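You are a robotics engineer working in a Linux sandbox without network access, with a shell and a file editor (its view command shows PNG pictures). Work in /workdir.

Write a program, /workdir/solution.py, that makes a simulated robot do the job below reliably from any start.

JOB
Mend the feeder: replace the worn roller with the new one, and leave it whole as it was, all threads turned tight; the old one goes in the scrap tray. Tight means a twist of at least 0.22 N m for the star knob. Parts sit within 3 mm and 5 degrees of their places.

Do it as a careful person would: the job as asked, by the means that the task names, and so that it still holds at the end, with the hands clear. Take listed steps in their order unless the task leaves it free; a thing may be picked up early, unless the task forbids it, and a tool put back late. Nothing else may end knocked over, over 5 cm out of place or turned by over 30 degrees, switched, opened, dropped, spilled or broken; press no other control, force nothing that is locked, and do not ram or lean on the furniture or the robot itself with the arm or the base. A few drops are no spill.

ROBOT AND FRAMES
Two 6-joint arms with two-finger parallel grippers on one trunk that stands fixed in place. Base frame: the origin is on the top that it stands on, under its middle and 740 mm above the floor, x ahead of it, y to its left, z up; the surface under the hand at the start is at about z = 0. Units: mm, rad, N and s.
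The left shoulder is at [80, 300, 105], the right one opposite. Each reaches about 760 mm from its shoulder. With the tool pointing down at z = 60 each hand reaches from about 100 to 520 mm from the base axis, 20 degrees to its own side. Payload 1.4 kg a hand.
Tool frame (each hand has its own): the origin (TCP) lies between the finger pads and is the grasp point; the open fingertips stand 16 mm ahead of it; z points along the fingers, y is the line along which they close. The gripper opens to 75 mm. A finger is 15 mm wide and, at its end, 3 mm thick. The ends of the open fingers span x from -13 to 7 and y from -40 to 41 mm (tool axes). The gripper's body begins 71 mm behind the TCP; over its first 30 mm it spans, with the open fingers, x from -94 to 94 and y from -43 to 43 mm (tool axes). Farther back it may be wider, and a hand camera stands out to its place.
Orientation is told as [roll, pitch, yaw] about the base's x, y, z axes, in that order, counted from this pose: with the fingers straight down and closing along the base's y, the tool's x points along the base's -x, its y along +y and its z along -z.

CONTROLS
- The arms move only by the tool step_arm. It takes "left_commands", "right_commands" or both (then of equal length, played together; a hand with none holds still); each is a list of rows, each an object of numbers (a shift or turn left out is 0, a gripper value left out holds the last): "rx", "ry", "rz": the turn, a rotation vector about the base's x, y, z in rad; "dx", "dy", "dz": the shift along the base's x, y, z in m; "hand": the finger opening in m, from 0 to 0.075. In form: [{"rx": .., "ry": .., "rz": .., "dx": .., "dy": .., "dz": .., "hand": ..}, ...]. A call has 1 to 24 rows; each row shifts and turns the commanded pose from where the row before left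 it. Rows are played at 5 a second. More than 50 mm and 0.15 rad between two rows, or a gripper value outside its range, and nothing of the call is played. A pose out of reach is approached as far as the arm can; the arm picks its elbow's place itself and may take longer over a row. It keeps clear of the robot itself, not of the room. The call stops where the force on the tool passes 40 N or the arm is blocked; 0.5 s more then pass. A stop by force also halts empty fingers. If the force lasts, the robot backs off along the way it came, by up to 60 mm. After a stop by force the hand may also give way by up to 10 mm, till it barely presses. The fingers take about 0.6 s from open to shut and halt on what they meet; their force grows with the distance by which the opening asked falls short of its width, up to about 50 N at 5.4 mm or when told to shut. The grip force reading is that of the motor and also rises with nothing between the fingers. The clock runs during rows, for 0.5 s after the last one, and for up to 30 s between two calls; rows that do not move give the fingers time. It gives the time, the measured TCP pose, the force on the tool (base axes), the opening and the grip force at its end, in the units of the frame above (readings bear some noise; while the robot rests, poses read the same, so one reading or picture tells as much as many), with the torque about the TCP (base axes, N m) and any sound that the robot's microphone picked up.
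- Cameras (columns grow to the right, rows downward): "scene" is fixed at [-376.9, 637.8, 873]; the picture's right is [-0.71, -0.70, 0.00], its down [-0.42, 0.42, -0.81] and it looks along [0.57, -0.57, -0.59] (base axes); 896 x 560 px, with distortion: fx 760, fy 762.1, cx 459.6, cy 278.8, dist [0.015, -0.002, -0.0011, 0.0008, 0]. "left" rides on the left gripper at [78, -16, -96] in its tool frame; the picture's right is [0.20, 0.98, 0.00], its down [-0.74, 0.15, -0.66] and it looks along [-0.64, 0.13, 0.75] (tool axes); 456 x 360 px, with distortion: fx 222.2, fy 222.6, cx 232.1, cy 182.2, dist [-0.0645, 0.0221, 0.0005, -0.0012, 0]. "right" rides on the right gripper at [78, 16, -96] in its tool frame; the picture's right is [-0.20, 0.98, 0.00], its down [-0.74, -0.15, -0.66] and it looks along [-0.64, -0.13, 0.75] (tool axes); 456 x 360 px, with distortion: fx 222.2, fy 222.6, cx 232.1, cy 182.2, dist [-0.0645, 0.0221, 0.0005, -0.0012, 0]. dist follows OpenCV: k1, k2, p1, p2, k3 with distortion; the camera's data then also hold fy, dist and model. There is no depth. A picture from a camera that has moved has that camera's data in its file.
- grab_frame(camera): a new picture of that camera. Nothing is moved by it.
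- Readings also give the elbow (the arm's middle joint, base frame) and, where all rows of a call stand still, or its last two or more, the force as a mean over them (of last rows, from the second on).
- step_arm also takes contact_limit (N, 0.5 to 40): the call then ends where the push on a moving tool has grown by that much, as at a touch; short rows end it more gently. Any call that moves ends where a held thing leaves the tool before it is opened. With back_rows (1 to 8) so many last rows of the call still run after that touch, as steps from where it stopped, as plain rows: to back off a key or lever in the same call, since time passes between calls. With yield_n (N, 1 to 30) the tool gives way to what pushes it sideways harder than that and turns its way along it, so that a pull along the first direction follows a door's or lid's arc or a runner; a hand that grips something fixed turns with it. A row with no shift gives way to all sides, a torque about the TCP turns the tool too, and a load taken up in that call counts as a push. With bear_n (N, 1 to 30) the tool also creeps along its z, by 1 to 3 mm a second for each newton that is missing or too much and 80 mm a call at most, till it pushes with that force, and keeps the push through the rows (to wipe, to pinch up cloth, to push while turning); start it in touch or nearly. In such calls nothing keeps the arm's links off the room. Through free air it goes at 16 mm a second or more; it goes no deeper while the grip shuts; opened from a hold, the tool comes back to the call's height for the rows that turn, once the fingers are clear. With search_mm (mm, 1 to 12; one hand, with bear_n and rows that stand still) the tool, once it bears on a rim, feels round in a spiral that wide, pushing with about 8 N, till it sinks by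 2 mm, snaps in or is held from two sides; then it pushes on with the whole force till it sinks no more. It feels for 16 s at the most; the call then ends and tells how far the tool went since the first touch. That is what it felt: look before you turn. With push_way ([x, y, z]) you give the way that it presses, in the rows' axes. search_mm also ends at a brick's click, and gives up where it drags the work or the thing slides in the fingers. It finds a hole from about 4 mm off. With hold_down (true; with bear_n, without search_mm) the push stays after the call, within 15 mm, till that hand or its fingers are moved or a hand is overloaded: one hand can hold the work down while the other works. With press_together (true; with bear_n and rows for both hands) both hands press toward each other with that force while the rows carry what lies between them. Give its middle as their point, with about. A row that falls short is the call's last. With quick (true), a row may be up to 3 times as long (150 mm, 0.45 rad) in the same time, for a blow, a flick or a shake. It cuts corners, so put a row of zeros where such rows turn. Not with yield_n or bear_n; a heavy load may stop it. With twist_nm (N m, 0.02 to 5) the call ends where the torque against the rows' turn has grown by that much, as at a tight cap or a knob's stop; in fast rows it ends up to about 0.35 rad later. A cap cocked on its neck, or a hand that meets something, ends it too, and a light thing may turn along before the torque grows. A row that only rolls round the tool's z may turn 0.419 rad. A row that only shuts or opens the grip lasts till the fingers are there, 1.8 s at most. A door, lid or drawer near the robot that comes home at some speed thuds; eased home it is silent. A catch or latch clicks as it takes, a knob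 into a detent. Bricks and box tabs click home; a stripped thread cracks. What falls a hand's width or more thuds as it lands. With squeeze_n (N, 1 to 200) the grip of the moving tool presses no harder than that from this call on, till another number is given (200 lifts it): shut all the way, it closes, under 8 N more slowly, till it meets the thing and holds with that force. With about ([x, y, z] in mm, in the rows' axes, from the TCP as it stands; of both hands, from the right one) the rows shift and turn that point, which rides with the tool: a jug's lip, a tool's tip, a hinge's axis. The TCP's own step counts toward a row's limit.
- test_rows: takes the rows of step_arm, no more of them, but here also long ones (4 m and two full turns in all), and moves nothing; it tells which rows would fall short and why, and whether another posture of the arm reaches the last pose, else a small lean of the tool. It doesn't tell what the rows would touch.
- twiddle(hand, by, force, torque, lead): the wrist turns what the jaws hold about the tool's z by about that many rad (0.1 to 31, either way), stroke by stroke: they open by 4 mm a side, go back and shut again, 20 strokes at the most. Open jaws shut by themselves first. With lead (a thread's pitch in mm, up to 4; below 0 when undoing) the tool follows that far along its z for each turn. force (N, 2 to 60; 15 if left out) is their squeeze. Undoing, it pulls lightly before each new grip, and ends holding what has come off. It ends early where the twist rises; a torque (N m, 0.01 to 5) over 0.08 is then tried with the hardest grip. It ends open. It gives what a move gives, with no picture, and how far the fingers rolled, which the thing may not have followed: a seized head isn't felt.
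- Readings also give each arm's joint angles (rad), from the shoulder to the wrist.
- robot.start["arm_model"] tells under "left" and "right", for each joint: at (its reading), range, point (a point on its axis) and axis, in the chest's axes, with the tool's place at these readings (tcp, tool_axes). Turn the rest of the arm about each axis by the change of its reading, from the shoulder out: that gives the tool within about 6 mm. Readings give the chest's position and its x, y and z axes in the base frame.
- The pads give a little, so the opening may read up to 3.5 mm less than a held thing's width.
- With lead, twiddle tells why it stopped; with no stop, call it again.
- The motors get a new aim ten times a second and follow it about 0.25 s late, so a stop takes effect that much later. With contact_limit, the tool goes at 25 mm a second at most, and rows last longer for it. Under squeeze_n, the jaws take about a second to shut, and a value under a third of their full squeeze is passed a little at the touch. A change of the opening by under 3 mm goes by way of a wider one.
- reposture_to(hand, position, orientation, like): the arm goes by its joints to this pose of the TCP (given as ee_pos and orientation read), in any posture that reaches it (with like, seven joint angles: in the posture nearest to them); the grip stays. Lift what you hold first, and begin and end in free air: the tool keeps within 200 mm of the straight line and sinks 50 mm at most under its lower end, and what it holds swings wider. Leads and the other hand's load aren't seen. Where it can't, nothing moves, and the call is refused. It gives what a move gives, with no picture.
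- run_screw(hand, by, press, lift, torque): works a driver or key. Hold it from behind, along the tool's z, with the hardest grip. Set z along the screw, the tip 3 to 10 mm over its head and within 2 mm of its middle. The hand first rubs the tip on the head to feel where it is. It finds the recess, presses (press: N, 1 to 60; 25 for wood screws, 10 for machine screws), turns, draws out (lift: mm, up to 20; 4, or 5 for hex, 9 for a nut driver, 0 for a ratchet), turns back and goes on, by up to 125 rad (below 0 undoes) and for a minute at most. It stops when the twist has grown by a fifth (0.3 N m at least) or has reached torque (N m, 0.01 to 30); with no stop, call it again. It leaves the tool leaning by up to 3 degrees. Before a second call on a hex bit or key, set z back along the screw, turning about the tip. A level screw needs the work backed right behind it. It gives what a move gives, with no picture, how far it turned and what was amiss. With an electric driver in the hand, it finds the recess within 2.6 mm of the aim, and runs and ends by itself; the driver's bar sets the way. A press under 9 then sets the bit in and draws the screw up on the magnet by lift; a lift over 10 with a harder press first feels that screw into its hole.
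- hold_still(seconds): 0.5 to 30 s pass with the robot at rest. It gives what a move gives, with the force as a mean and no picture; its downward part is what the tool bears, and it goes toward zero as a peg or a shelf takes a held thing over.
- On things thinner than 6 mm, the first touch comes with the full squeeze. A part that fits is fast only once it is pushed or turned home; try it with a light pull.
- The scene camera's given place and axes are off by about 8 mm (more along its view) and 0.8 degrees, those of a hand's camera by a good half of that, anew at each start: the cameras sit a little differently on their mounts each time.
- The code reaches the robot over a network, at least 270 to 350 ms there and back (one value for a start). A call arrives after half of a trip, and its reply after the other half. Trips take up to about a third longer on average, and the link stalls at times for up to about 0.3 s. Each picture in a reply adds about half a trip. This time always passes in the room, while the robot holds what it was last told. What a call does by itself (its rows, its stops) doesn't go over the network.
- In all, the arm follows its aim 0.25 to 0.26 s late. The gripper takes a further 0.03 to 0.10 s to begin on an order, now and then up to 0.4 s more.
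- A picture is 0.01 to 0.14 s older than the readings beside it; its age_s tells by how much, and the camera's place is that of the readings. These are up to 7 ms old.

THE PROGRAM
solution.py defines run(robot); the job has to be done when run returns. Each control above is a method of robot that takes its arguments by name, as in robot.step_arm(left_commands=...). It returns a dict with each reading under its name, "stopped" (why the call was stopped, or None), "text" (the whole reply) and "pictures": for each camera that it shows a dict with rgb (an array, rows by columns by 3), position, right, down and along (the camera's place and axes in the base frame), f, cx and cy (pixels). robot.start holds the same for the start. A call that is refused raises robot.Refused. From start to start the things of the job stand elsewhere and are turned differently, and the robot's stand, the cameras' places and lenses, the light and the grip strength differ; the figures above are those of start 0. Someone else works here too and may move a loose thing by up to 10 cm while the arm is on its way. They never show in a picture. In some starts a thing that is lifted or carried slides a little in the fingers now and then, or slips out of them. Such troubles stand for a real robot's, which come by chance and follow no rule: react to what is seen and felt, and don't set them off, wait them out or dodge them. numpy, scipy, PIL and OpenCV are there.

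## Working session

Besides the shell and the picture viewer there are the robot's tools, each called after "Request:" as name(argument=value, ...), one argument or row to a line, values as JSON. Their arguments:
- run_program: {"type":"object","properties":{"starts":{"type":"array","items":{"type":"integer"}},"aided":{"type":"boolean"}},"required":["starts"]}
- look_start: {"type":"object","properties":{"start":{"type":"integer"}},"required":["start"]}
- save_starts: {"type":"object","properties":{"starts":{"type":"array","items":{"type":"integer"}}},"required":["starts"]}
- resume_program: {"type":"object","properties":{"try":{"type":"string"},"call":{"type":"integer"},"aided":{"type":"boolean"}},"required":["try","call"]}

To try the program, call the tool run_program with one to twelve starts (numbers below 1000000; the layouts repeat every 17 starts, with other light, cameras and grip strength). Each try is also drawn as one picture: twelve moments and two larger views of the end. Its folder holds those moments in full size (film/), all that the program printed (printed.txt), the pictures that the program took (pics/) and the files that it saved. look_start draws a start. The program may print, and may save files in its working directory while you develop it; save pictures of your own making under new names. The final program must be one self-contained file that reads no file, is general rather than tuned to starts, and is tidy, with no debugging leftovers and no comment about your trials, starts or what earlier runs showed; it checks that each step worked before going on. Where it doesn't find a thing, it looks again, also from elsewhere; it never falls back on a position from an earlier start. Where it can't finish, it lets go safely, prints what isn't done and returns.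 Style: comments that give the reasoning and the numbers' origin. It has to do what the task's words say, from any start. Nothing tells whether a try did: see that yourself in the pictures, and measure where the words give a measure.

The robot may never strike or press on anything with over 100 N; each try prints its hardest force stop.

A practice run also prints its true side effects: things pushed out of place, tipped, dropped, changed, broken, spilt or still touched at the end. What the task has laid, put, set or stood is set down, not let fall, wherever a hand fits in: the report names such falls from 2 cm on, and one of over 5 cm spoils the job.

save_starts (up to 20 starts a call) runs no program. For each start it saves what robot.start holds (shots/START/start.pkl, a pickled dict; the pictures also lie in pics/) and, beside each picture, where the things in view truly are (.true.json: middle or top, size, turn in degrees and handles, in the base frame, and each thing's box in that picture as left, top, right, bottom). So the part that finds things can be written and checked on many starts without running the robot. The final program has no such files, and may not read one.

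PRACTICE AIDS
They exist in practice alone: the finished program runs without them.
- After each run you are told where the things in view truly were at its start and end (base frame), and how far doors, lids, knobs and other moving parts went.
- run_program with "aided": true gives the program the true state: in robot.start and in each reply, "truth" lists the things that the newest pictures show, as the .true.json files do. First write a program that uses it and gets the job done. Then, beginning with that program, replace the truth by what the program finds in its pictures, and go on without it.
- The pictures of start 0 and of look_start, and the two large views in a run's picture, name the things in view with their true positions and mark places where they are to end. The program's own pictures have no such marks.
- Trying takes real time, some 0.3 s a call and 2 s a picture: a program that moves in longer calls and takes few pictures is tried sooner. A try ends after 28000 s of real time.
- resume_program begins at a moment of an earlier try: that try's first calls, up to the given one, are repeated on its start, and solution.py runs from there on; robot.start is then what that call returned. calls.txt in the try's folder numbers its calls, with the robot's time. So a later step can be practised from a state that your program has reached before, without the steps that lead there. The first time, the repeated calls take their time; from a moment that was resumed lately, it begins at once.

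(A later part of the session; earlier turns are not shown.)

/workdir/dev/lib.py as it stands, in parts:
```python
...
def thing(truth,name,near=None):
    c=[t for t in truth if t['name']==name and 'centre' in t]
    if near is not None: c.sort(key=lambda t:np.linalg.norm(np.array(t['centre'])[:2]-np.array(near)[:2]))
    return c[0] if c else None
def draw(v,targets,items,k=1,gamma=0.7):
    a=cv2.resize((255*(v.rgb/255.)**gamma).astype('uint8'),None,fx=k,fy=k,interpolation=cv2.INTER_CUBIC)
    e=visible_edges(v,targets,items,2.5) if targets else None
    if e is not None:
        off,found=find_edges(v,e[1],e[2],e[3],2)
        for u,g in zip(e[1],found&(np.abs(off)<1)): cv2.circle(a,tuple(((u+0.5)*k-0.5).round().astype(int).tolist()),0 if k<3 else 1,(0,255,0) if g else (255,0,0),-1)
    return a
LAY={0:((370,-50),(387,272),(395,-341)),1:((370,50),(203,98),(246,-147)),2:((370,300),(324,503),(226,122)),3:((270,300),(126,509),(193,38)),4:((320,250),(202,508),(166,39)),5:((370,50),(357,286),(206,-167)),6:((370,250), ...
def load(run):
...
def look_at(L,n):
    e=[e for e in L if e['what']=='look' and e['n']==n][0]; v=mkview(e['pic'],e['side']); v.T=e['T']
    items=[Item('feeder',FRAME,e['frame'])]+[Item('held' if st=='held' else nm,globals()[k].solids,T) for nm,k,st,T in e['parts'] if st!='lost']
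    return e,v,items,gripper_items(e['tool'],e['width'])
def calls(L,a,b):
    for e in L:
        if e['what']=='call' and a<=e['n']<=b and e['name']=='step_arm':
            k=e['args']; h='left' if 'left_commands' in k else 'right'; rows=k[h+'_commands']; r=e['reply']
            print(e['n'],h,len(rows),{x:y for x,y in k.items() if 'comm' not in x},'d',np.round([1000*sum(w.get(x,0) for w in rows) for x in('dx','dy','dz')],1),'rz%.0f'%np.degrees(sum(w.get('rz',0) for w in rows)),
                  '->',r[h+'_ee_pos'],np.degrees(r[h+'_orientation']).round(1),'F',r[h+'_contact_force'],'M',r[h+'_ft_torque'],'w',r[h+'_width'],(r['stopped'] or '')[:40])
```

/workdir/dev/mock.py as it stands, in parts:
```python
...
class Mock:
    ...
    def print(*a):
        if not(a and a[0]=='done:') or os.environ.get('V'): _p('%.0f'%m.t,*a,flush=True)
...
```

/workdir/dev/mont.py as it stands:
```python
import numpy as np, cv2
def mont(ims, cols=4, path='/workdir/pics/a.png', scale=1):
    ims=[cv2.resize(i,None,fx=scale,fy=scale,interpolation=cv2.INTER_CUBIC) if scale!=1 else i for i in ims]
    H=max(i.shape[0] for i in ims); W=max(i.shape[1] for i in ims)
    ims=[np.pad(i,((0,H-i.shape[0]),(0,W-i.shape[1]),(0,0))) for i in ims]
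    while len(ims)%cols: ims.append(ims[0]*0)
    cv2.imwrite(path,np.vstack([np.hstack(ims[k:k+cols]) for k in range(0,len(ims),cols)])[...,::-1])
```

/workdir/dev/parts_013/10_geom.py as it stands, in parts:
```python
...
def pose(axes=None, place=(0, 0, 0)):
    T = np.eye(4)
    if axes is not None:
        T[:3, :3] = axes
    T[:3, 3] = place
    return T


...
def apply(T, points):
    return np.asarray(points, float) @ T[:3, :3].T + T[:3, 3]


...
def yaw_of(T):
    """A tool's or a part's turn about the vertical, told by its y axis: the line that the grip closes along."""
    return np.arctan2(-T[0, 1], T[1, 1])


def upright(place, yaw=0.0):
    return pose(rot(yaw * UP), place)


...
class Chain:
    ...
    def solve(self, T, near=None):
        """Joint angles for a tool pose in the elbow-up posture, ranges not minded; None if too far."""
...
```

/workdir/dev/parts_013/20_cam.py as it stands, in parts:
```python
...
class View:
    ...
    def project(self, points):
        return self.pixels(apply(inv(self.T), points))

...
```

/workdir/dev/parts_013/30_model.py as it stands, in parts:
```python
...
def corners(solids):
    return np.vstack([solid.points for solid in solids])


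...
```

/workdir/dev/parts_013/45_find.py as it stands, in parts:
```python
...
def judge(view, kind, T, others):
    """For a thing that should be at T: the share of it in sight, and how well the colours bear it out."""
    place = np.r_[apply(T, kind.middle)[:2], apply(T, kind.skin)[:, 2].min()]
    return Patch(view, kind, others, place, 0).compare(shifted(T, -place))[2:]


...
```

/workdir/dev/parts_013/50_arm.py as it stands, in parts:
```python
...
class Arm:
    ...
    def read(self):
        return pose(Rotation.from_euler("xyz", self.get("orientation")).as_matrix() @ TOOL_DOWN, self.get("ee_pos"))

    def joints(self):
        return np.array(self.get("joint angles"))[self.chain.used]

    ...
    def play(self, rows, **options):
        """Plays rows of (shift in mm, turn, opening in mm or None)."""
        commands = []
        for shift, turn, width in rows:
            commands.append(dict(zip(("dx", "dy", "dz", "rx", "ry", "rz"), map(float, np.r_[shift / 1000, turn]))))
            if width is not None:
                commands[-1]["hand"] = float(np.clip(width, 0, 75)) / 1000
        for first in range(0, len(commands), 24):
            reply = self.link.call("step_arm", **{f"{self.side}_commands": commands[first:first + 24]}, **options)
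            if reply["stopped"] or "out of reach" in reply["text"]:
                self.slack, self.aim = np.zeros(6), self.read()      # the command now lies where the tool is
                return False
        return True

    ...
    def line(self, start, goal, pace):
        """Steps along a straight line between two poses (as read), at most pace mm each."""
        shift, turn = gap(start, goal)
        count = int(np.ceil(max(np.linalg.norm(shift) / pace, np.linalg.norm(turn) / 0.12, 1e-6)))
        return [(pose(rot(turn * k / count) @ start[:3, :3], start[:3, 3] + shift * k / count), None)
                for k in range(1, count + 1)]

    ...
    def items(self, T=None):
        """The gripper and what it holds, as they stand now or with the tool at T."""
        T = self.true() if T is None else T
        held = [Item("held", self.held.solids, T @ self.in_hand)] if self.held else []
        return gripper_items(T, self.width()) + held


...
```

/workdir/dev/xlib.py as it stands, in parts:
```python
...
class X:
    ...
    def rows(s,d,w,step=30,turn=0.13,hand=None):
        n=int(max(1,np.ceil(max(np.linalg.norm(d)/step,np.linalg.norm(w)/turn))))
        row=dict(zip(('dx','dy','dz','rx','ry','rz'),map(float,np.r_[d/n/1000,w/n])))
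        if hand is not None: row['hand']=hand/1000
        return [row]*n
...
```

View /workdir/pics/a.png

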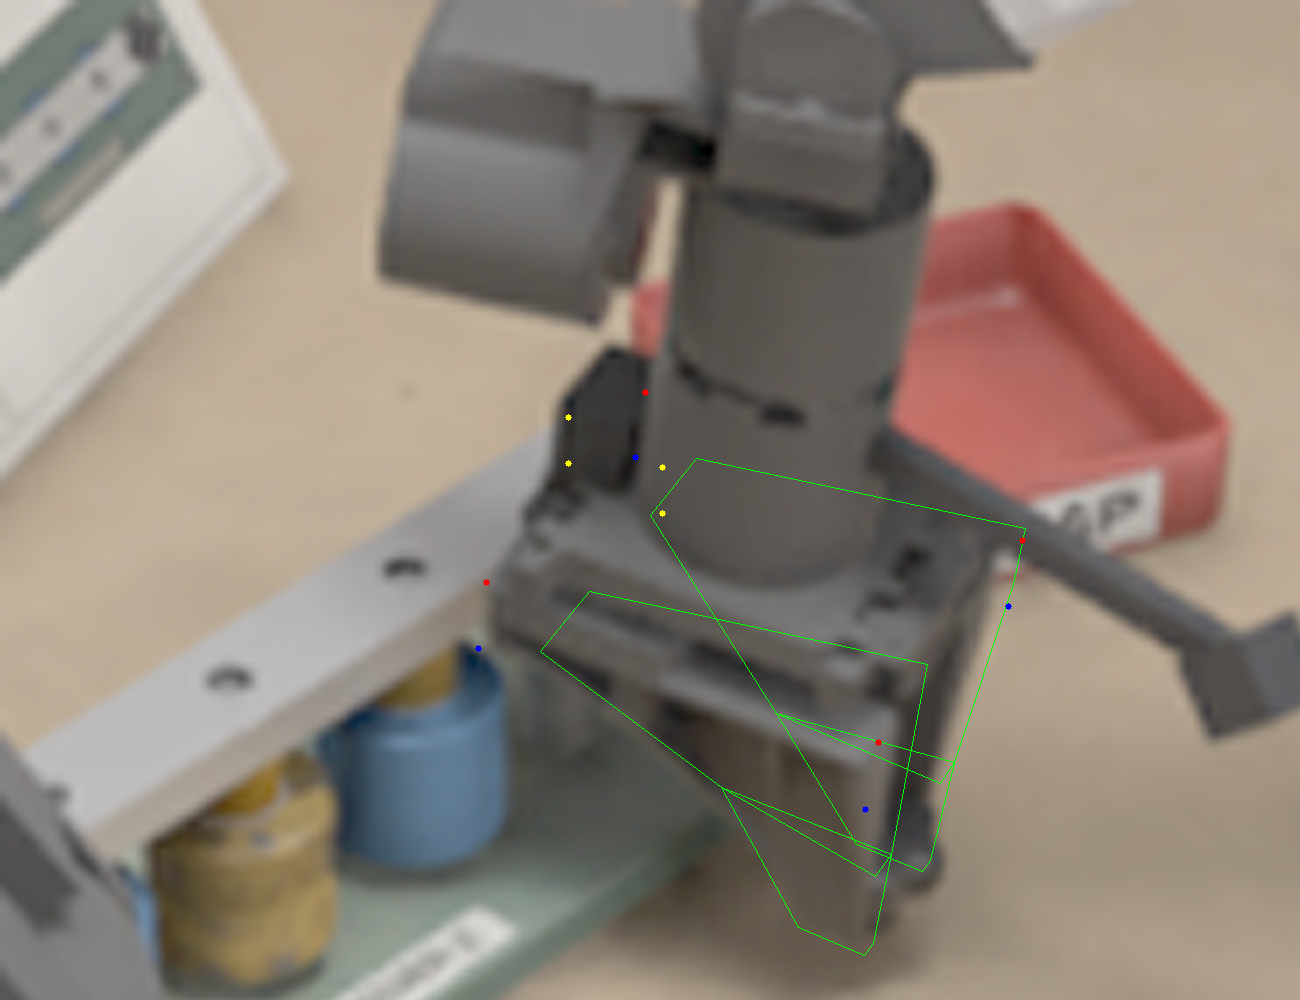

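```bash
cd /workdir; cat > dev/t_truth.py <<'EOF'
exec(open('/workdir/dev/lib.py').read())
TN={'KNOB':'star knob','BAR':'bridge bar','COLLAR':'brass collar','WORN':'worn roller','ROLLER':'new roller','TRAY':'scrap tray'}
for run in sys.argv[1:]:
    L=load(run); lay=int(run.split('start')[1])%17; F=upright([*LAY[lay][0],0]); print(run); last={}
    looks=[e for e in L if e['what']=='look']; fr=looks[-1]['frame']; print(' frame err',gap(F,fr)[0].round(1),np.degrees(yaw_of(fr)).round(2))
    for e in looks[3:]:
        out=[]
        for nm,k,st,T in e['parts']:
            if st=='held':
                c=apply(F@inv(e['frame'])@T,globals()[k].middle); t=thing(e['truth'],TN[k],c)
                if t: out.append(f"{nm} {(c-t['centre']).round(1)} w{e['width']}")
        if out: print(' ',e['n'],'F' if e['fixed'] else '-',*out)
EOF
python3 dev/t_truth.py 013_start0 013_start3 013_start6 | awk 'NR<9 || NR>17' | head -80; python3 -c "
exec(open('/workdir/dev/lib.py').read())
L=load('013_start3'); e=[e for e in L if e['what']=='look'][8]; print(e['truth'][:3])"
```

```text
013_start0
 frame err [2.  0.3 0. ] -0.55
  60 F left knob [-0.5 -0.   0.3] w31.9
  62 F left knob [ 0.5 -0.2 -0.4] w31.9
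  94 F right knob [-0.2 -0.6 -0.2] w31.9
  96 F right knob [ 2.1  0.9 -1.8] w31.9
  100 F right knob [ 1.7  0.9 -2.3] w31.9
  104 F right knob [ 2.4  0.9 -2.5] w31.9
013_start3
 frame err [-0.1 -0.4  0. ] 0.05
  39 F left knob [-0.  -0.  -0.1] w32.0
  41 F left knob [ 0.5  0.1 -0.2] w32.0
  70 F right knob [-0.1  0.7 -0.5] w32.0
  72 F right knob [ 0.9 -0.5 -1. ] w32.0
  89 F bar [ 0.6 -0.1  0.5] w32.0
  92 - bar [ 0.1 -1.2  0.8] w32.0
  106 F collar [-0.3 -0.5 -0.1] w23.1
  108 F collar [-0.4  0.1  0.3] w23.1
  122 F worn roller [-1.6  3.4  4.4] w45.9
  124 - worn roller [-2.8  4.1  5.1] w45.9
  139 - new roller [-0.7 -0.4  0.1] w45.9
  141 F new roller [ 0.2  0.1 -0.3] w45.9
  146 F new roller [ 0.3  0.2 -0.4] w45.9
  149 F new roller [-0.4 -0.3  0.3] w45.9
  159 F collar [ 0.   0.4 -0.6] w22.8
  161 F collar [-0.3  0.6 -0.4] w22.8
  165 F collar [0.1 0.2 0.1] w22.8
  168 F collar [-0.  -0.3  0.2] w22.8
  179 - bar [ 0.5 -1.   0.5] w32.0
  182 F bar [-0.4  0.1  0.6] w32.0
  185 F bar [ 0.2 -0.2  0. ] w32.0
  188 F bar [-0.5 -0.4  0.5] w32.0
  197 - right knob [ 0.9  0.3 -0.8] w32.0
  199 F right knob [ 1.5  0.  -0.8] w32.0
  204 F right knob [ 1.7  0.1 -0.8] w32.0
  238 F left knob [-0.1  0.4 -0.3] w32.0
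  240 F left knob [-0.3 -0.9  0.3] w32.0
  245 F left knob [-0.2 -0.4  1.1] w32.0
  250 F left knob [-0.2 -0.8  1.3] w32.0
  253 F left knob [-0.3 -0.3  1. ] w32.0
013_start6
 frame err [-0.4  0.4  0. ] -0.15
  45 F left knob [-0.3 -0.6 -0.5] w31.9
  47 F left knob [-0.3 -0.2 -0.2] w31.9
  78 F right knob [-0.1  0.1 -0.5] w31.9
  80 F right knob [ 0.2 -1.  -0.5] w31.9
  95 F bar [-0.4 -0.5  1.3] w31.7
  97 F bar [-0.5 -0.1 -1.1] w31.7
  111 F collar [-0.5  0.3  0.1] w22.2
  113 F collar [ 0.3  0.6 -0.5] w22.2
  128 F worn roller [-1.6  3.1  4. ] w46.0
  130 - worn roller [-2.4  2.9  3.6] w46.0
  146 - new roller [ 0.2 -1.7  0.2] w46.7
  148 F new roller [ 0.1  0.3 -0.4] w46.7
  150 F new roller [-0.3 -0.1 -0.3] w46.7
  153 F new roller [-0.1 -0.2  0.5] w46.7
  163 F collar [-0.5 -0.3 -0.5] w22.8
  165 F collar [-0.  -0.5  0.7] w22.8
  167 F collar [-0.  -0.2  0.1] w22.8
  170 F collar [0.1 0.1 0.1] w22.8
  181 F bar [-0.3  0.1 -0.7] w31.7
  183 F bar [-0.4  0.7  1. ] w31.7
  188 F bar [-0.2  0.1  0.5] w31.7
  193 F bar [ 0.  -0.1  0.6] w31.7
  198 F bar [-0.5 -0.7  0.6] w31.7
  202 F bar [ 0.  -0.7  0.7] w31.7
  205 F bar [ 0.2 -0.4  0.6] w31.7
  214 F right knob [ 0.6 -1.3 -1.2] w31.9
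  216 F right knob [ 2.1 -0.9 -1.5] w31.9
  221 F right knob [ 2.  -0.4 -1.2] w31.9
  226 F right knob [ 1.8 -0.3 -1.2] w31.9
  231 F right knob [ 2.6 -0.3 -1.7] w31.9
  265 F left knob [ 1.2  2.6 -1.9] w31.9
  267 F left knob [ 1.   0.8 -0.3] w31.9
  269 F left knob [1.3 0.9 0.4] w31.9
  283 F left knob [ 2.   1.  -2.3] w31.9
  285 F left knob [ 0.9 -0.7 -0.6] w31.9
  288 F left knob [ 0.9 -0.5  0.4] w31.9
[{'name': 'rubber roller', 'centre': [270.0, 360.0, 43.0], 'size': [48.0, 48.0, 42.0], 'yaw': -90.0, 'tilt': 0, 'foot_top_z': [22.0, 64.0]}, {'name': 'brass collar', 'centre': [270.0, 360.0, 73.0], 'size': [24.0, 24.0, 18.0], 'yaw': -90.0, 'tilt': 0, 'foot_top_z': [64.0, 82.0]}, {'name': 'new roller', 'centre': [126.0, 509.0, 21.0], 'size': [48.0, 48.0, 42.0], 'yaw': -179.0, 'tilt': 0, 'foot_top_z': [0.0, 42.0]}]
```

```bash
cd /workdir; grep -h "RESULT\|COLL\|giving\|Error\|FALL" /tmp/mk/*.txt | cut -c1-200 | head -90
```

```text
grep: /tmp/mk/*.txt: No such file or directory
```

```bash
cd /workdir; ls -la /tmp/mk /tmp/w 2>&1 | head -5; ps aux | grep mock | head -3; cat > dev/t_held.py <<'EOF'
exec(open('/workdir/dev/lib.py').read())
from PIL import Image
ims=[]; Ls={}
for a in sys.argv[1:]:
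    run,n=a.split(':'); L=Ls.get(run) or Ls.setdefault(run,load(run)); e,v,items,hand=look_at(L,int(n)); held=[i for i in items if i.name=='held']
    im=draw(v,held,items+hand,k=5,gamma=.5); c=(v.project(apply(e['tool'],[0,0,8]))*5).astype(int); r=210
    im=im[max(c[1]-r,0):,max(c[0]-r,0):][:2*r,:2*r].copy(); cv2.putText(im,a,(5,15),0,.5,(255,255,0)); ims.append(im)
while len(ims)%3: ims.append(ims[0]*0)
Image.fromarray(np.vstack([np.hstack(ims[i:i+3]) for i in range(0,len(ims),3)])).save('pics/a.png')
EOF
python3 dev/t_held.py 013_start0:94 013_start0:96 013_start6:216 013_start6:267 013_start3:122 013_start3:204
```

```text
/tmp/mk:
total 8
drwxr-xr-x 2 agent agent 4096 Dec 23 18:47 .
drwxrwxrwt 6 root  root  4096 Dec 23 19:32 ..

agent     3843  0.0  0.0   4320  2632 ?        S    19:35   0:00 grep mock
```

View /workdir/pics/a.png

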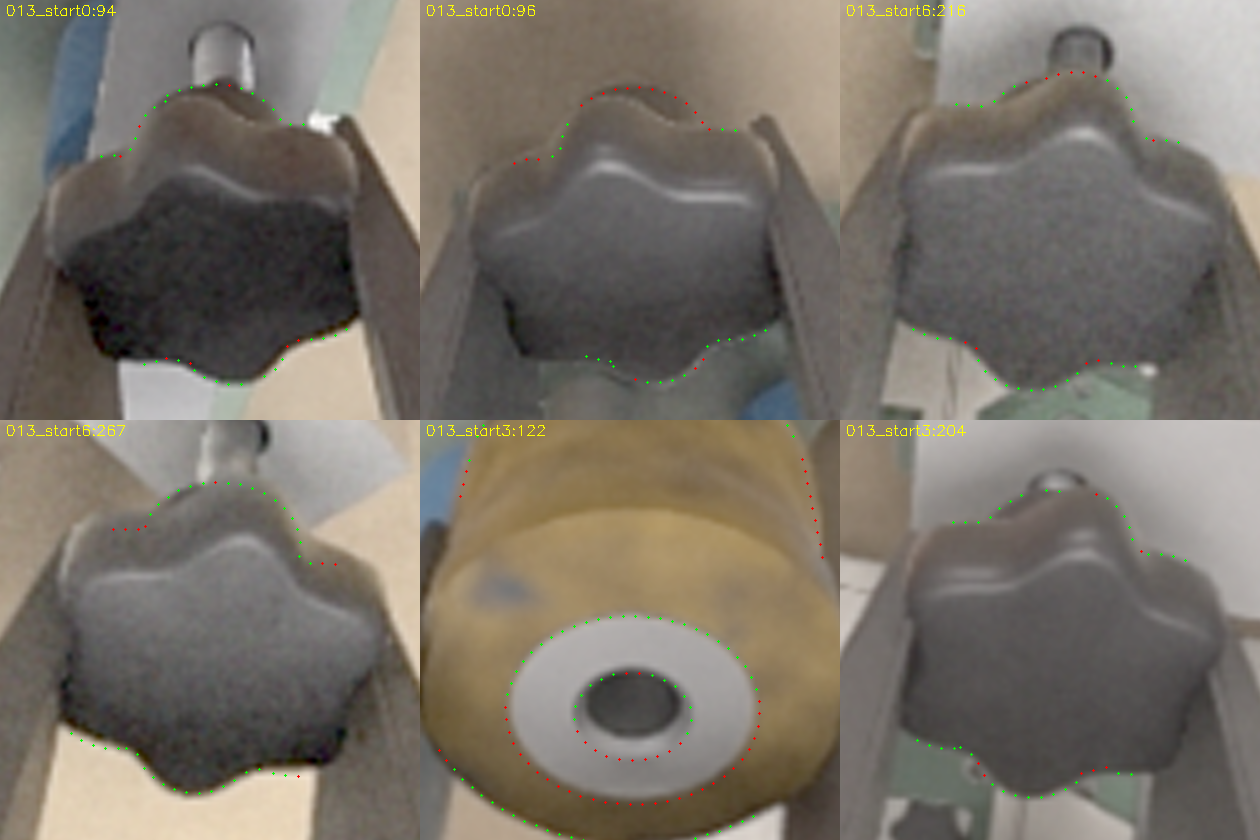

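```bash
cd /workdir; grep -v STATE runs/013_start6/trace.txt | sed -n '/done: put on the collar/,$p' | cut -c1-150 | grep -v "track\|winder"; python3 - <<'EOF'
exec(open('/workdir/dev/lib.py').read())
L=load('013_start6'); calls(L,183,206)
for e in L:
    if e['what']=='look' and e['n'] in(259,261,265,267,269,283,285,288,214,216): print(e['n'],[ (t['centre'],t['yaw'],t['tilt']) for t in e['truth'] if t['name']=='star knob'])
EOF
```

```text
406 #172 done: put on the collar
406 #172    plan bar _ _ None -> (left,<[0.0, 0.0, 19.0] y180 t0>)  
410 #174      look left fixed 0.66/195 moved [-0.8  0.1 -0.7] [0.  0.  0.1]
414 #176      look left fixed 0.68/57 moved [0.2 0.2 0.3] [ 0.  -0.1  0.1]
421 #181      look left fixed 0.78/113 moved [-0.6 -0.9 -0.6] [-0.  -0.  -0.1] held 0.93 [-0.12  0.23 -0.82  0.01 -0.25 -0.16]
421 #181    take left bar <[0.0, 0.0, 19.0] y180 t0> -> None  
426 #182    carry left _ -> (_,<[369.6, 250.4, 83.0] y90 t0>)  
426 #183      look left fixed 0.94/177 moved [ 0.2 -1.1  0.4] [-0.1 -0.1 -0.1] held 0.78 [ 0.25  0.21 -1.51  0.    0.37 -0.17]
431 #188      look left fixed 0.97/186 moved [-0.1  0.1  0.2] [ 0.1  0.  -0.1] held 0.82 [-0.03  0.22 -0.9   0.01  0.05 -0.18]
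436 #193      look left fixed 0.98/191 moved [-0.5 -0.4 -0.1] [ 0.   0.1 -0.1] held 0.80 [-0.03  0.21 -0.86  0.01  0.06 -0.17]
442 #198      look left fixed 0.97/186 moved [ 0.1 -0.1 -0.1] [0.1 0.  0. ] held 0.81 [-0.05  0.21 -0.9   0.02  0.02 -0.17]
446 #202      look left fixed 0.98/191 moved [ 0.2  0.6 -0.4] [ 0.1 -0.   0.1] held 0.80 [ 0.01  0.21 -0.88  0.02  0.08 -0.18]
446 #202    line_up left <[369.6, 250.4, 83.0] y90 t0> -> None  
448 #203    push_to left <[369.6, 250.4, 83.0] y90 t0> 101.50 2 -> True  
450 #204    push_to left <[369.6, 250.4, 83.0] y90 t0> 83.00 6 -> True  
450 #205      look left fixed 1.00/210 moved [-0.3 -0.4  0.6] [-0.   0.1 -0.1] held 1.00 [-0.01  0.21 -0.96  0.03  0.25 -0.15]
454 #207    insert left -> None  2.0s
454 #207 done: put on the bar
454 #207    plan right knob _ _ _ -> (left,<[0.0, 0.0, 24.0] y-0 t0>)  
457 #209      look left fixed 0.87/360 moved [-0.3  0.4 -0. ] [-0.   0.1  0.1]
461 #211      look left fixed 0.92/176 moved [0.3 0.3 0.4] [-0.  -0.1  0. ]
466 #214      look left fixed 0.86/217 moved [ 0.3 -0.3 -0.5] [-0.1 -0.  -0. ] held 0.53 [-1.57  0.17 -0.14 -0.    0.32  0.05]
466 #214    take left right knob <[0.0, 0.0, 24.0] y-0 t0> -> None  
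470 #215    carry left _ -> (_,<[369.3, 135.4, 97.0] y-2 t0>)  
470 #216      look left fixed 0.98/480 moved [ 0.7 -1.3  0.1] [ 0.2  0.6 -0.2] held 0.76 [-1.07  0.2  -0.45  0.    0.12 -0.16]
475 #221      look left fixed 0.97/477 moved [ 0.8  0.8 -0.3] [0.  0.1 0.1] held 0.73 [-1.    0.25 -0.75  0.    0.31 -0.2 ]
480 #226      look left fixed 0.96/472 moved [ 0.3  0.8 -0.1] [0.  0.1 0.2] held 0.75 [-1.08  0.23 -0.6   0.    0.51 -0.28]
486 #231      look left fixed 0.96/476 moved [-0.  -0.2 -0.2] [-0.   0.  -0.1] held 0.77 [-1.12  0.   -0.5   0.    0.32 -0.34]
486 #231    line_up left <[369.3, 135.4, 97.0] y-2 t0> -> None  
496 #235    pulls_off -> False  
496 #235    start_thread W(left,0,90) -> None  1.6s
578 #250    STOP stopped in row 13 (left hand): the torque grew by the amount asked; the commanded pose is now the measured one
584 #254    wring 0.44 -> True  
588 #257      look left fixed 0.92/380 moved [ 0.6 -0.5  0. ] [0.2 0.4 0.1]
588 #257    sight_knob W(left,0,90) -> 97.39  
588 #257 done: put on the right knob
588 #257    plan left knob _ _ _ -> (left,<[0.0, 0.0, 24.0] y-0 t0>)  
593 #259      look left fixed 0.97/219 moved [-0.7 -0.5  0.1] [ 0.  -0.  -0.3]
597 #261      look left fixed 0.99/150 moved [-0.6 -0.2  0.5] [ 0.1 -0.2 -0.1]
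603 #265      look left fixed 0.94/181 moved [ 0.   1.3 -0.1] [-0.  -0.1  0.2] held 0.53 [-2.72  0.53  2.98  0.03 10.37 -0.27]
603 #265    take left left knob <[0.0, 0.0, 24.0] y-0 t0> -> None  2.0s
607 #266    carry left _ -> (_,<[369.9, 365.4, 97.0] y38 t0>)  
607 #267      look left fixed 0.97/76 moved [ 0.4 -0.1  0.8] [0.1 0.2 0.1] held 0.79 [-1.04  0.5   1.27  0.04  9.5  -0.37]
607 #267 the left knob has turned in the fingers
611 #268    carry left _ -> (_,<[345.0, 450.0, 0.0] y30 t0>)  
611 #269      look left fixed 0.84/72 moved [-0.8 -0.6  0.4] [-0.   0.1 -0.1] held 0.54 [-1.04  0.51  1.19  0.07  8.43 -0.52]
620 #275      look left fixed 0.81/66 moved [-0.2 -0.1 -0.1] [-0.   0.1 -0. ]
620 #275    put left <[345.0, 450.0, 0.0] y30 t0> -> None  
620 #275    plan left knob _ _ _ -> (left,<[0.0, 0.0, 24.0] y-0 t0>)  
623 #277      look left fixed 0.97/73 moved [0.4 1.1 0.3] [ 0.1 -0.1  0.1]
626 #279      look left fixed 0.89/56 moved [-0.1  0.6 -0.9] [0.1 0.1 0.1]
632 #283      look left fixed 0.84/48 moved [ 0.1  0.2 -0.4] [ 0.  0. -0.] held 0.51 [-2.6   0.1   0.43  0.    0.44 -0.19]
632 #283    take left left knob <[0.0, 0.0, 24.0] y-0 t0> -> None  
635 #284    carry left _ -> (_,<[369.9, 365.4, 97.0] y38 t0>)  
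635 #285      look left fixed 0.96/154 moved [ 0.3 -0.3  0.3] [0.1 0.3 0.2] held 0.78 [-1.42  0.15 -0.69  0.    0.33 -0.25]
638 #288      look left fixed 0.96/143 moved [ 0.   0.1 -0.1] [0.1 0.1 0.1] held 0.86 [-1.15  0.14 -1.    0.    0.24 -0.32]
638 #288    line_up left <[369.9, 365.4, 97.0] y38 t0> -> None  
648 #292    pulls_off -> False  
648 #292    start_thread W(left,0,90) -> None  
730 #307    STOP stopped in row 12 (left hand): the torque grew by the amount asked; the commanded pose is now the measured one
735 #310    wring 0.45 -> True  
737 #313      look left fixed 0.93/386 moved [ 0.3 -0.   0.2] [ 0.   0.3 -0.1]
737 #313    sight_knob W(left,0,90) -> 97.80  
737 #313 done: put on the left knob
742 #314 END real 2471 cpu 36
184 left 1 {} d [-2.5  0.8 -6.4] rz-0 -> [370.2, 246.9, 126.6] [  0.8   0.  -90.7] F [3.2, -0.9, 0.3] M [0.08, 0.03, 0.0] w 31.7 
185 left 1 {} d [0.8 1.3 0.9] rz0 -> [370.3, 248.1, 127.6] [  0.9  -0.5 -90.6] F [1.9, -1.9, -1.1] M [0.04, -0.03, 0.0] w 31.7 
186 left 1 {} d [ 0.5 -0.5  0.3] rz0 -> [371.1, 247.4, 128.0] [  1.3  -0.4 -90.7] F [3.1, -1.0, -1.6] M [-0.02, 0.03, -0.01] w 31.7 
187 left 1 {} d [-1.3  1.2 -5.7] rz0 -> [370.0, 248.4, 126.9] [  0.8  -0.1 -90.5] F [-0.1, 0.0, -2.5] M [0.01, 0.01, 0.0] w 31.7 
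189 left 1 {} d [ 6.4 -1.8  4.9] rz-0 -> [372.7, 247.3, 128.1] [  1.4  -0.3 -90.6] F [-3.8, 1.1, -4.6] M [-0.05, -0.01, -0.01] w 31.7 
190 left 1 {} d [-6.8  2.6 -4. ] rz0 -> [370.3, 249.1, 127.6] [  0.9  -0.1 -90.5] F [1.6, -1.6, -0.5] M [-0.05, -0.01, 0.02] w 31.7 
191 left 1 {} d [ 6.  -2.4  4.2] rz-0 -> [372.7, 247.3, 129.2] [  1.2   0.  -90.6] F [-4.9, 0.9, -6.0] M [-0.06, 0.01, -0.02] w 31.7 
192 left 1 {} d [-5.3  4.1  0.2] rz0 -> [371.7, 249.6, 128.2] [  1.    0.1 -90.3] F [3.8, -1.0, -0.7] M [-0.03, 0.03, 0.01] w 31.7 
194 left 1 {} d [-0.4 -2.8 -0. ] rz-1 -> [371.0, 247.9, 127.3] [  1.5   0.  -90.6] F [4.2, -1.4, -0.2] M [-0.05, 0.04, -0.01] w 31.7 
195 left 1 {} d [ 3.3  0.6 -0.8] rz-0 -> [370.4, 249.7, 128.7] [  1.2   0.  -90.6] F [-2.9, 0.4, -3.6] M [-0.03, -0.03, 0.04] w 31.7 
196 left 1 {} d [ 2.2 -3.4 -0.6] rz0 -> [374.0, 246.8, 127.7] [  1.5  -0.2 -90.3] F [0.6, -0.6, -1.8] M [0.03, 0.06, 0.0] w 31.7 
197 left 1 {} d [-7.3  5.5  1.9] rz-0 -> [370.1, 250.1, 127.3] [  1.1  -0.1 -90.9] F [3.8, -2.0, -0.4] M [0.09, 0.03, -0.01] w 31.7 
199 left 1 {} d [ 5.2 -3.2 -0.1] rz1 -> [370.9, 248.3, 128.4] [  1.2   0.  -90.4] F [-5.4, 1.9, -6.2] M [-0.08, 0.0, -0.07] w 31.7 
200 left 1 {} d [ 2.9  1.8 -0.2] rz-0 -> [372.9, 249.5, 127.9] [  1.3  -0.1 -90.3] F [-2.4, 0.2, -5.3] M [-0.03, -0.02, 0.01] w 31.7 
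201 left 1 {} d [-5.7 -1.4  1.7] rz-1 -> [371.4, 248.4, 127.9] [  1.1   0.  -90.6] F [4.8, -1.4, -1.8] M [-0.02, -0.01, 0.01] w 31.7 
203 left 3 {'contact_limit': 20} d [ -0.1  -0.4 -10.3] rz0 -> [370.3, 248.1, 120.5] [  1.5   0.  -90.7] F [2.3, -0.5, -1.1] M [-0.02, 0.07, 0.02] w 31.7 
204 left 5 {'contact_limit': 20} d [ -0.3  -0.2 -27.8] rz-0 -> [370.6, 248.7, 101.1] [  1.9   0.1 -90.6] F [2.8, -2.2, 4.3] M [-0.09, 0.07, 0.09] w 31.7 
206 left 2 {} d [ 2.   0.2 15.2] rz-0 -> [370.4, 248.4, 102.1] [  2.    0.1 -90.6] F [2.2, -1.1, -3.4] M [0.0, -0.03, 0.01] w 31.7 
214 [([270.0, 359.0, 13.0], 0.0, 0), ([265.0, 137.0, 29.0], -61.0, 0)]
216 [([270.0, 359.0, 13.0], 0.0, 0), ([369.0, 133.0, 135.0], -2.0, 1)]
259 [([270.0, 359.0, 13.0], 0.0, 0), ([370.0, 135.0, 110.0], -34.0, 0)]
261 [([270.0, 359.0, 13.0], 0.0, 0), ([370.0, 135.0, 110.0], -34.0, 0)]
265 [([268.0, 359.0, 32.0], 0.0, 0), ([370.0, 135.0, 110.0], -34.0, 0)]
267 [([369.0, 363.0, 135.0], -22.0, 10), ([370.0, 135.0, 110.0], -34.0, 0)]
269 [([343.0, 447.0, 71.0], -31.0, 10), ([370.0, 135.0, 110.0], -34.0, 0)]
283 [([344.0, 451.0, 31.0], -31.0, 0), ([370.0, 135.0, 110.0], -34.0, 0)]
285 [([370.0, 367.0, 135.0], -22.0, 1), ([370.0, 135.0, 110.0], -34.0, 0)]
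288 [([369.0, 366.0, 123.0], -23.0, 1), ([370.0, 135.0, 110.0], -34.0, 0)]
```

```bash
cd /workdir; which setsid nohup nice; cat > dev/t_play2.py <<'EOF'
exec(open('/workdir/dev/lib.py').read())
D=[]
for run in sys.argv[1:]:
    L=load(run); st=L[0]['start']
    class K: reading=st
    arms={h:Arm(K,h) for h in('left','right')}; cmd={h:a.read() for h,a in arms.items()}; prev={}
    for e in L:
        if e['what']!='call' or e['name']!='step_arm': continue
        k=e['args']; h='left' if 'left_commands' in k else 'right'; a=arms[h]; K.reading=e['reply']; rows=k[h+'_commands']
        for w in rows: cmd[h]=pose(rot([w['rx'],w['ry'],w['rz']])@cmd[h][:3,:3],cmd[h][:3,3]+1000*np.array([w['dx'],w['dy'],w['dz']]))
        if e['reply']['stopped'] or 'out of reach' in e['reply']['text']: cmd[h]=a.read(); prev.pop(h,None); continue
        q=a.chain.solve(a.read(),a.joints()); qc=a.chain.solve(cmd[h],q)
        if q is None or qc is None: prev.pop(h,None); continue
        if h in prev and len(rows)==1 and 'hand' not in rows[0]: D.append((qc-prev[h][1],q-prev[h][0],prev[h][1]-prev[h][0],qc-q))
        prev[h]=q,qc
D=np.array(D)*1000; print(D.shape)
import matplotlib; matplotlib.use('Agg'); import matplotlib.pyplot as plt
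f,ax=plt.subplots(2,6,figsize=(16,7))
for j in range(6):
    ax[0,j].plot(D[:,0,j],D[:,1,j],'.'); ax[0,j].grid(); ax[0,j].set_title(f'J{j+1} dq vs dcmd')
    ax[1,j].plot(D[:,1,j],D[:,3,j],'.'); ax[1,j].grid(); ax[1,j].set_title('lag after vs dq')
plt.tight_layout(); plt.savefig('pics/a.png',dpi=80)
EOF
python3 dev/t_play2.py 013_start3 013_start6 013_start0 013_start1
```

```text
/bin/nohup
/bin/nice
(124, 4, 6)which: no setsid in (/usr/local/sbin:/usr/local/bin:/usr/sbin:/usr/bin:/sbin:/bin)
Traceback (most recent call last):
  File "/workdir/dev/t_play2.py", line 17, in <module>
    import matplotlib; matplotlib.use('Agg'); import matplotlib.pyplot as plt
    ^^^^^^^^^^^^^^^^^
ModuleNotFoundError: No module named 'matplotlib'
```

View /workdir/pics/a.png

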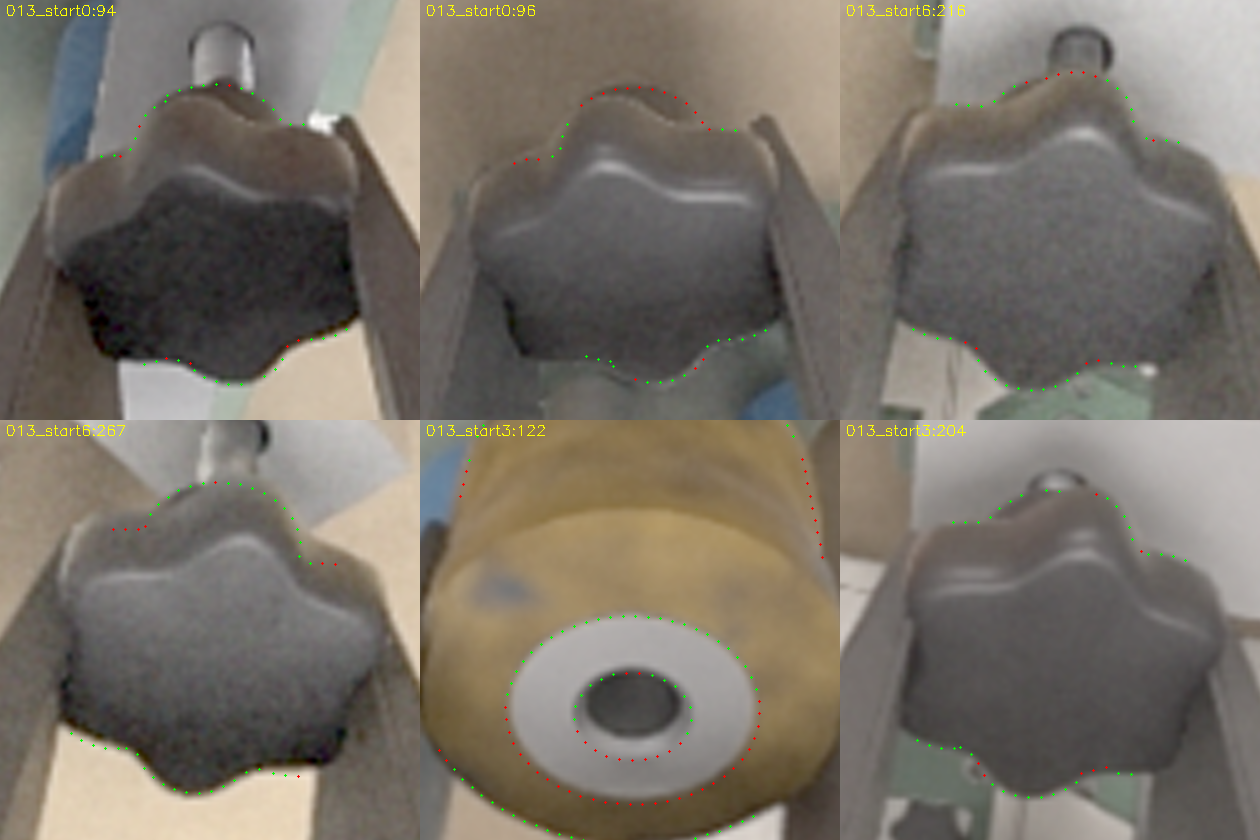

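```bash
cd /workdir; python3 - <<'EOF'
s=open('dev/t_play2.py').read().split('import matplotlib')[0]
s+='''
im=np.full((460,1380,3),255,np.uint8)
for j in range(6):
  for r,(X,Y) in enumerate(((D[:,0,j],D[:,1,j]),(D[:,1,j],D[:,3,j]))):
    c=np.array([115+230*j,115+230*r]); k=4.5
    for g in range(-20,21,10):
        col=(0,0,0) if g==0 else (200,200,200); cv2.line(im,(int(c[0]+g*k),c[1]-105),(int(c[0]+g*k),c[1]+105),col); cv2.line(im,(c[0]-105,int(c[1]+g*k)),(c[0]+105,int(c[1]+g*k)),col)
    for x,y in zip(X,Y):
        if max(abs(x),abs(y))<25: cv2.circle(im,(int(c[0]+x*k),int(c[1]-y*k)),2,(200,0,0),-1)
cv2.imwrite('pics/a.png',im)
for j in range(6):
    m=np.abs(D[:,1,j])>1.5; print(j,m.sum(),'lag up',np.median(D[m&(D[:,1,j]>0),3,j]).round(1),'down',np.median(D[m&(D[:,1,j]<0),3,j]).round(1))
'''
open('dev/t_play2.py','w').write(s)
EOF
python3 dev/t_play2.py 013_start3 013_start6 013_start0 013_start1
```

```text
(124, 4, 6)
0 78 lag up 4.5 down 0.1
1 92 lag up 5.4 down -12.9
2 104 lag up 11.3 down -5.0
3 107 lag up -0.8 down -8.3
4 72 lag up 6.5 down 0.0
5 85 lag up 3.7 down -3.0
```

View /workdir/pics/a.png

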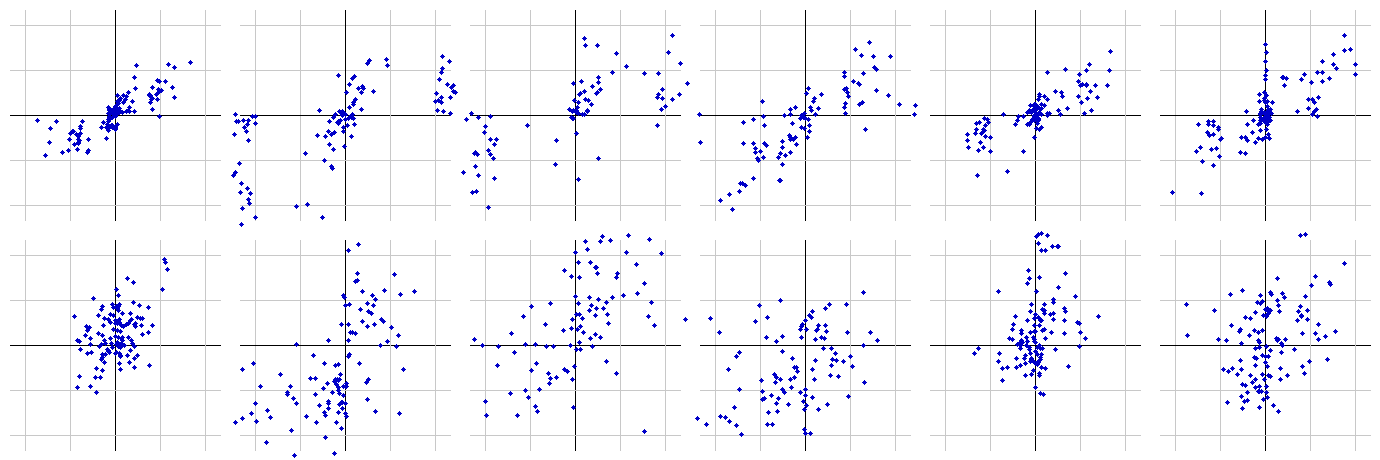

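```bash
cd /workdir; cat > dev/t_crop.py <<'EOF'
# t_crop.py run:n:part ...   crops around a part with its model outline
exec(open('/workdir/dev/lib.py').read())
from PIL import Image
ims=[]; Ls={}
for a in sys.argv[1:]:
    run,n,nm=a.split(':'); nm=nm.replace('_',' '); L=Ls.get(run) or Ls.setdefault(run,load(run)); e,v,items,hand=look_at(L,int(n))
    P=[(p,it) for p,it in zip([p for p in e['parts'] if p[2]!='lost'],items[1:]) if p[0]==nm]; P.sort(key=lambda x:(x[0][2]=='seated',np.linalg.norm(x[0][3][:2,3]-e['frame'][:2,3]))); p,it=P[0]
    px=v.project(apply(it.T,corners(it.solids))); c=(px.min(0)+px.max(0))/2; k=int(np.clip(330/np.ptp(px,axis=0).max(),2,9))
    im=draw(v,[it],items+hand,k=k,gamma=.6); r=210; im=cv2.copyMakeBorder(im,r,r,r,r,0); c=np.clip((c*k).astype(int),0,[456*k,360*k])
    im=im[c[1]:c[1]+2*r,c[0]:c[0]+2*r].copy(); cv2.putText(im,a,(5,15),0,.5,(255,255,0)); ims.append(im)
    print(a,p[2],np.round(judge(v,globals()[p[1]],it.T,[i for i in items if i is not it]+hand),2))
while len(ims)%3: ims.append(ims[0]*0)
Image.fromarray(np.vstack([np.hstack(ims[i:i+3]) for i in range(0,len(ims),3)])).save('pics/a.png')
EOF
python3 dev/t_crop.py 013_start3:130:worn_roller 013_start6:136:worn_roller 013_start3:116:worn_roller 013_start3:153:collar 013_start3:161:collar 013_start6:176:bar
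```

```text
013_start3:130:worn_roller loose [1.   0.52]
013_start6:136:worn_roller loose [1.   0.43]
013_start3:116:worn_roller seated [0.78 0.83]
013_start3:153:collar loose [1.   0.95]
013_start3:161:collar held [0.83 0.65]
013_start6:176:bar loose [0.28 0.58]
```

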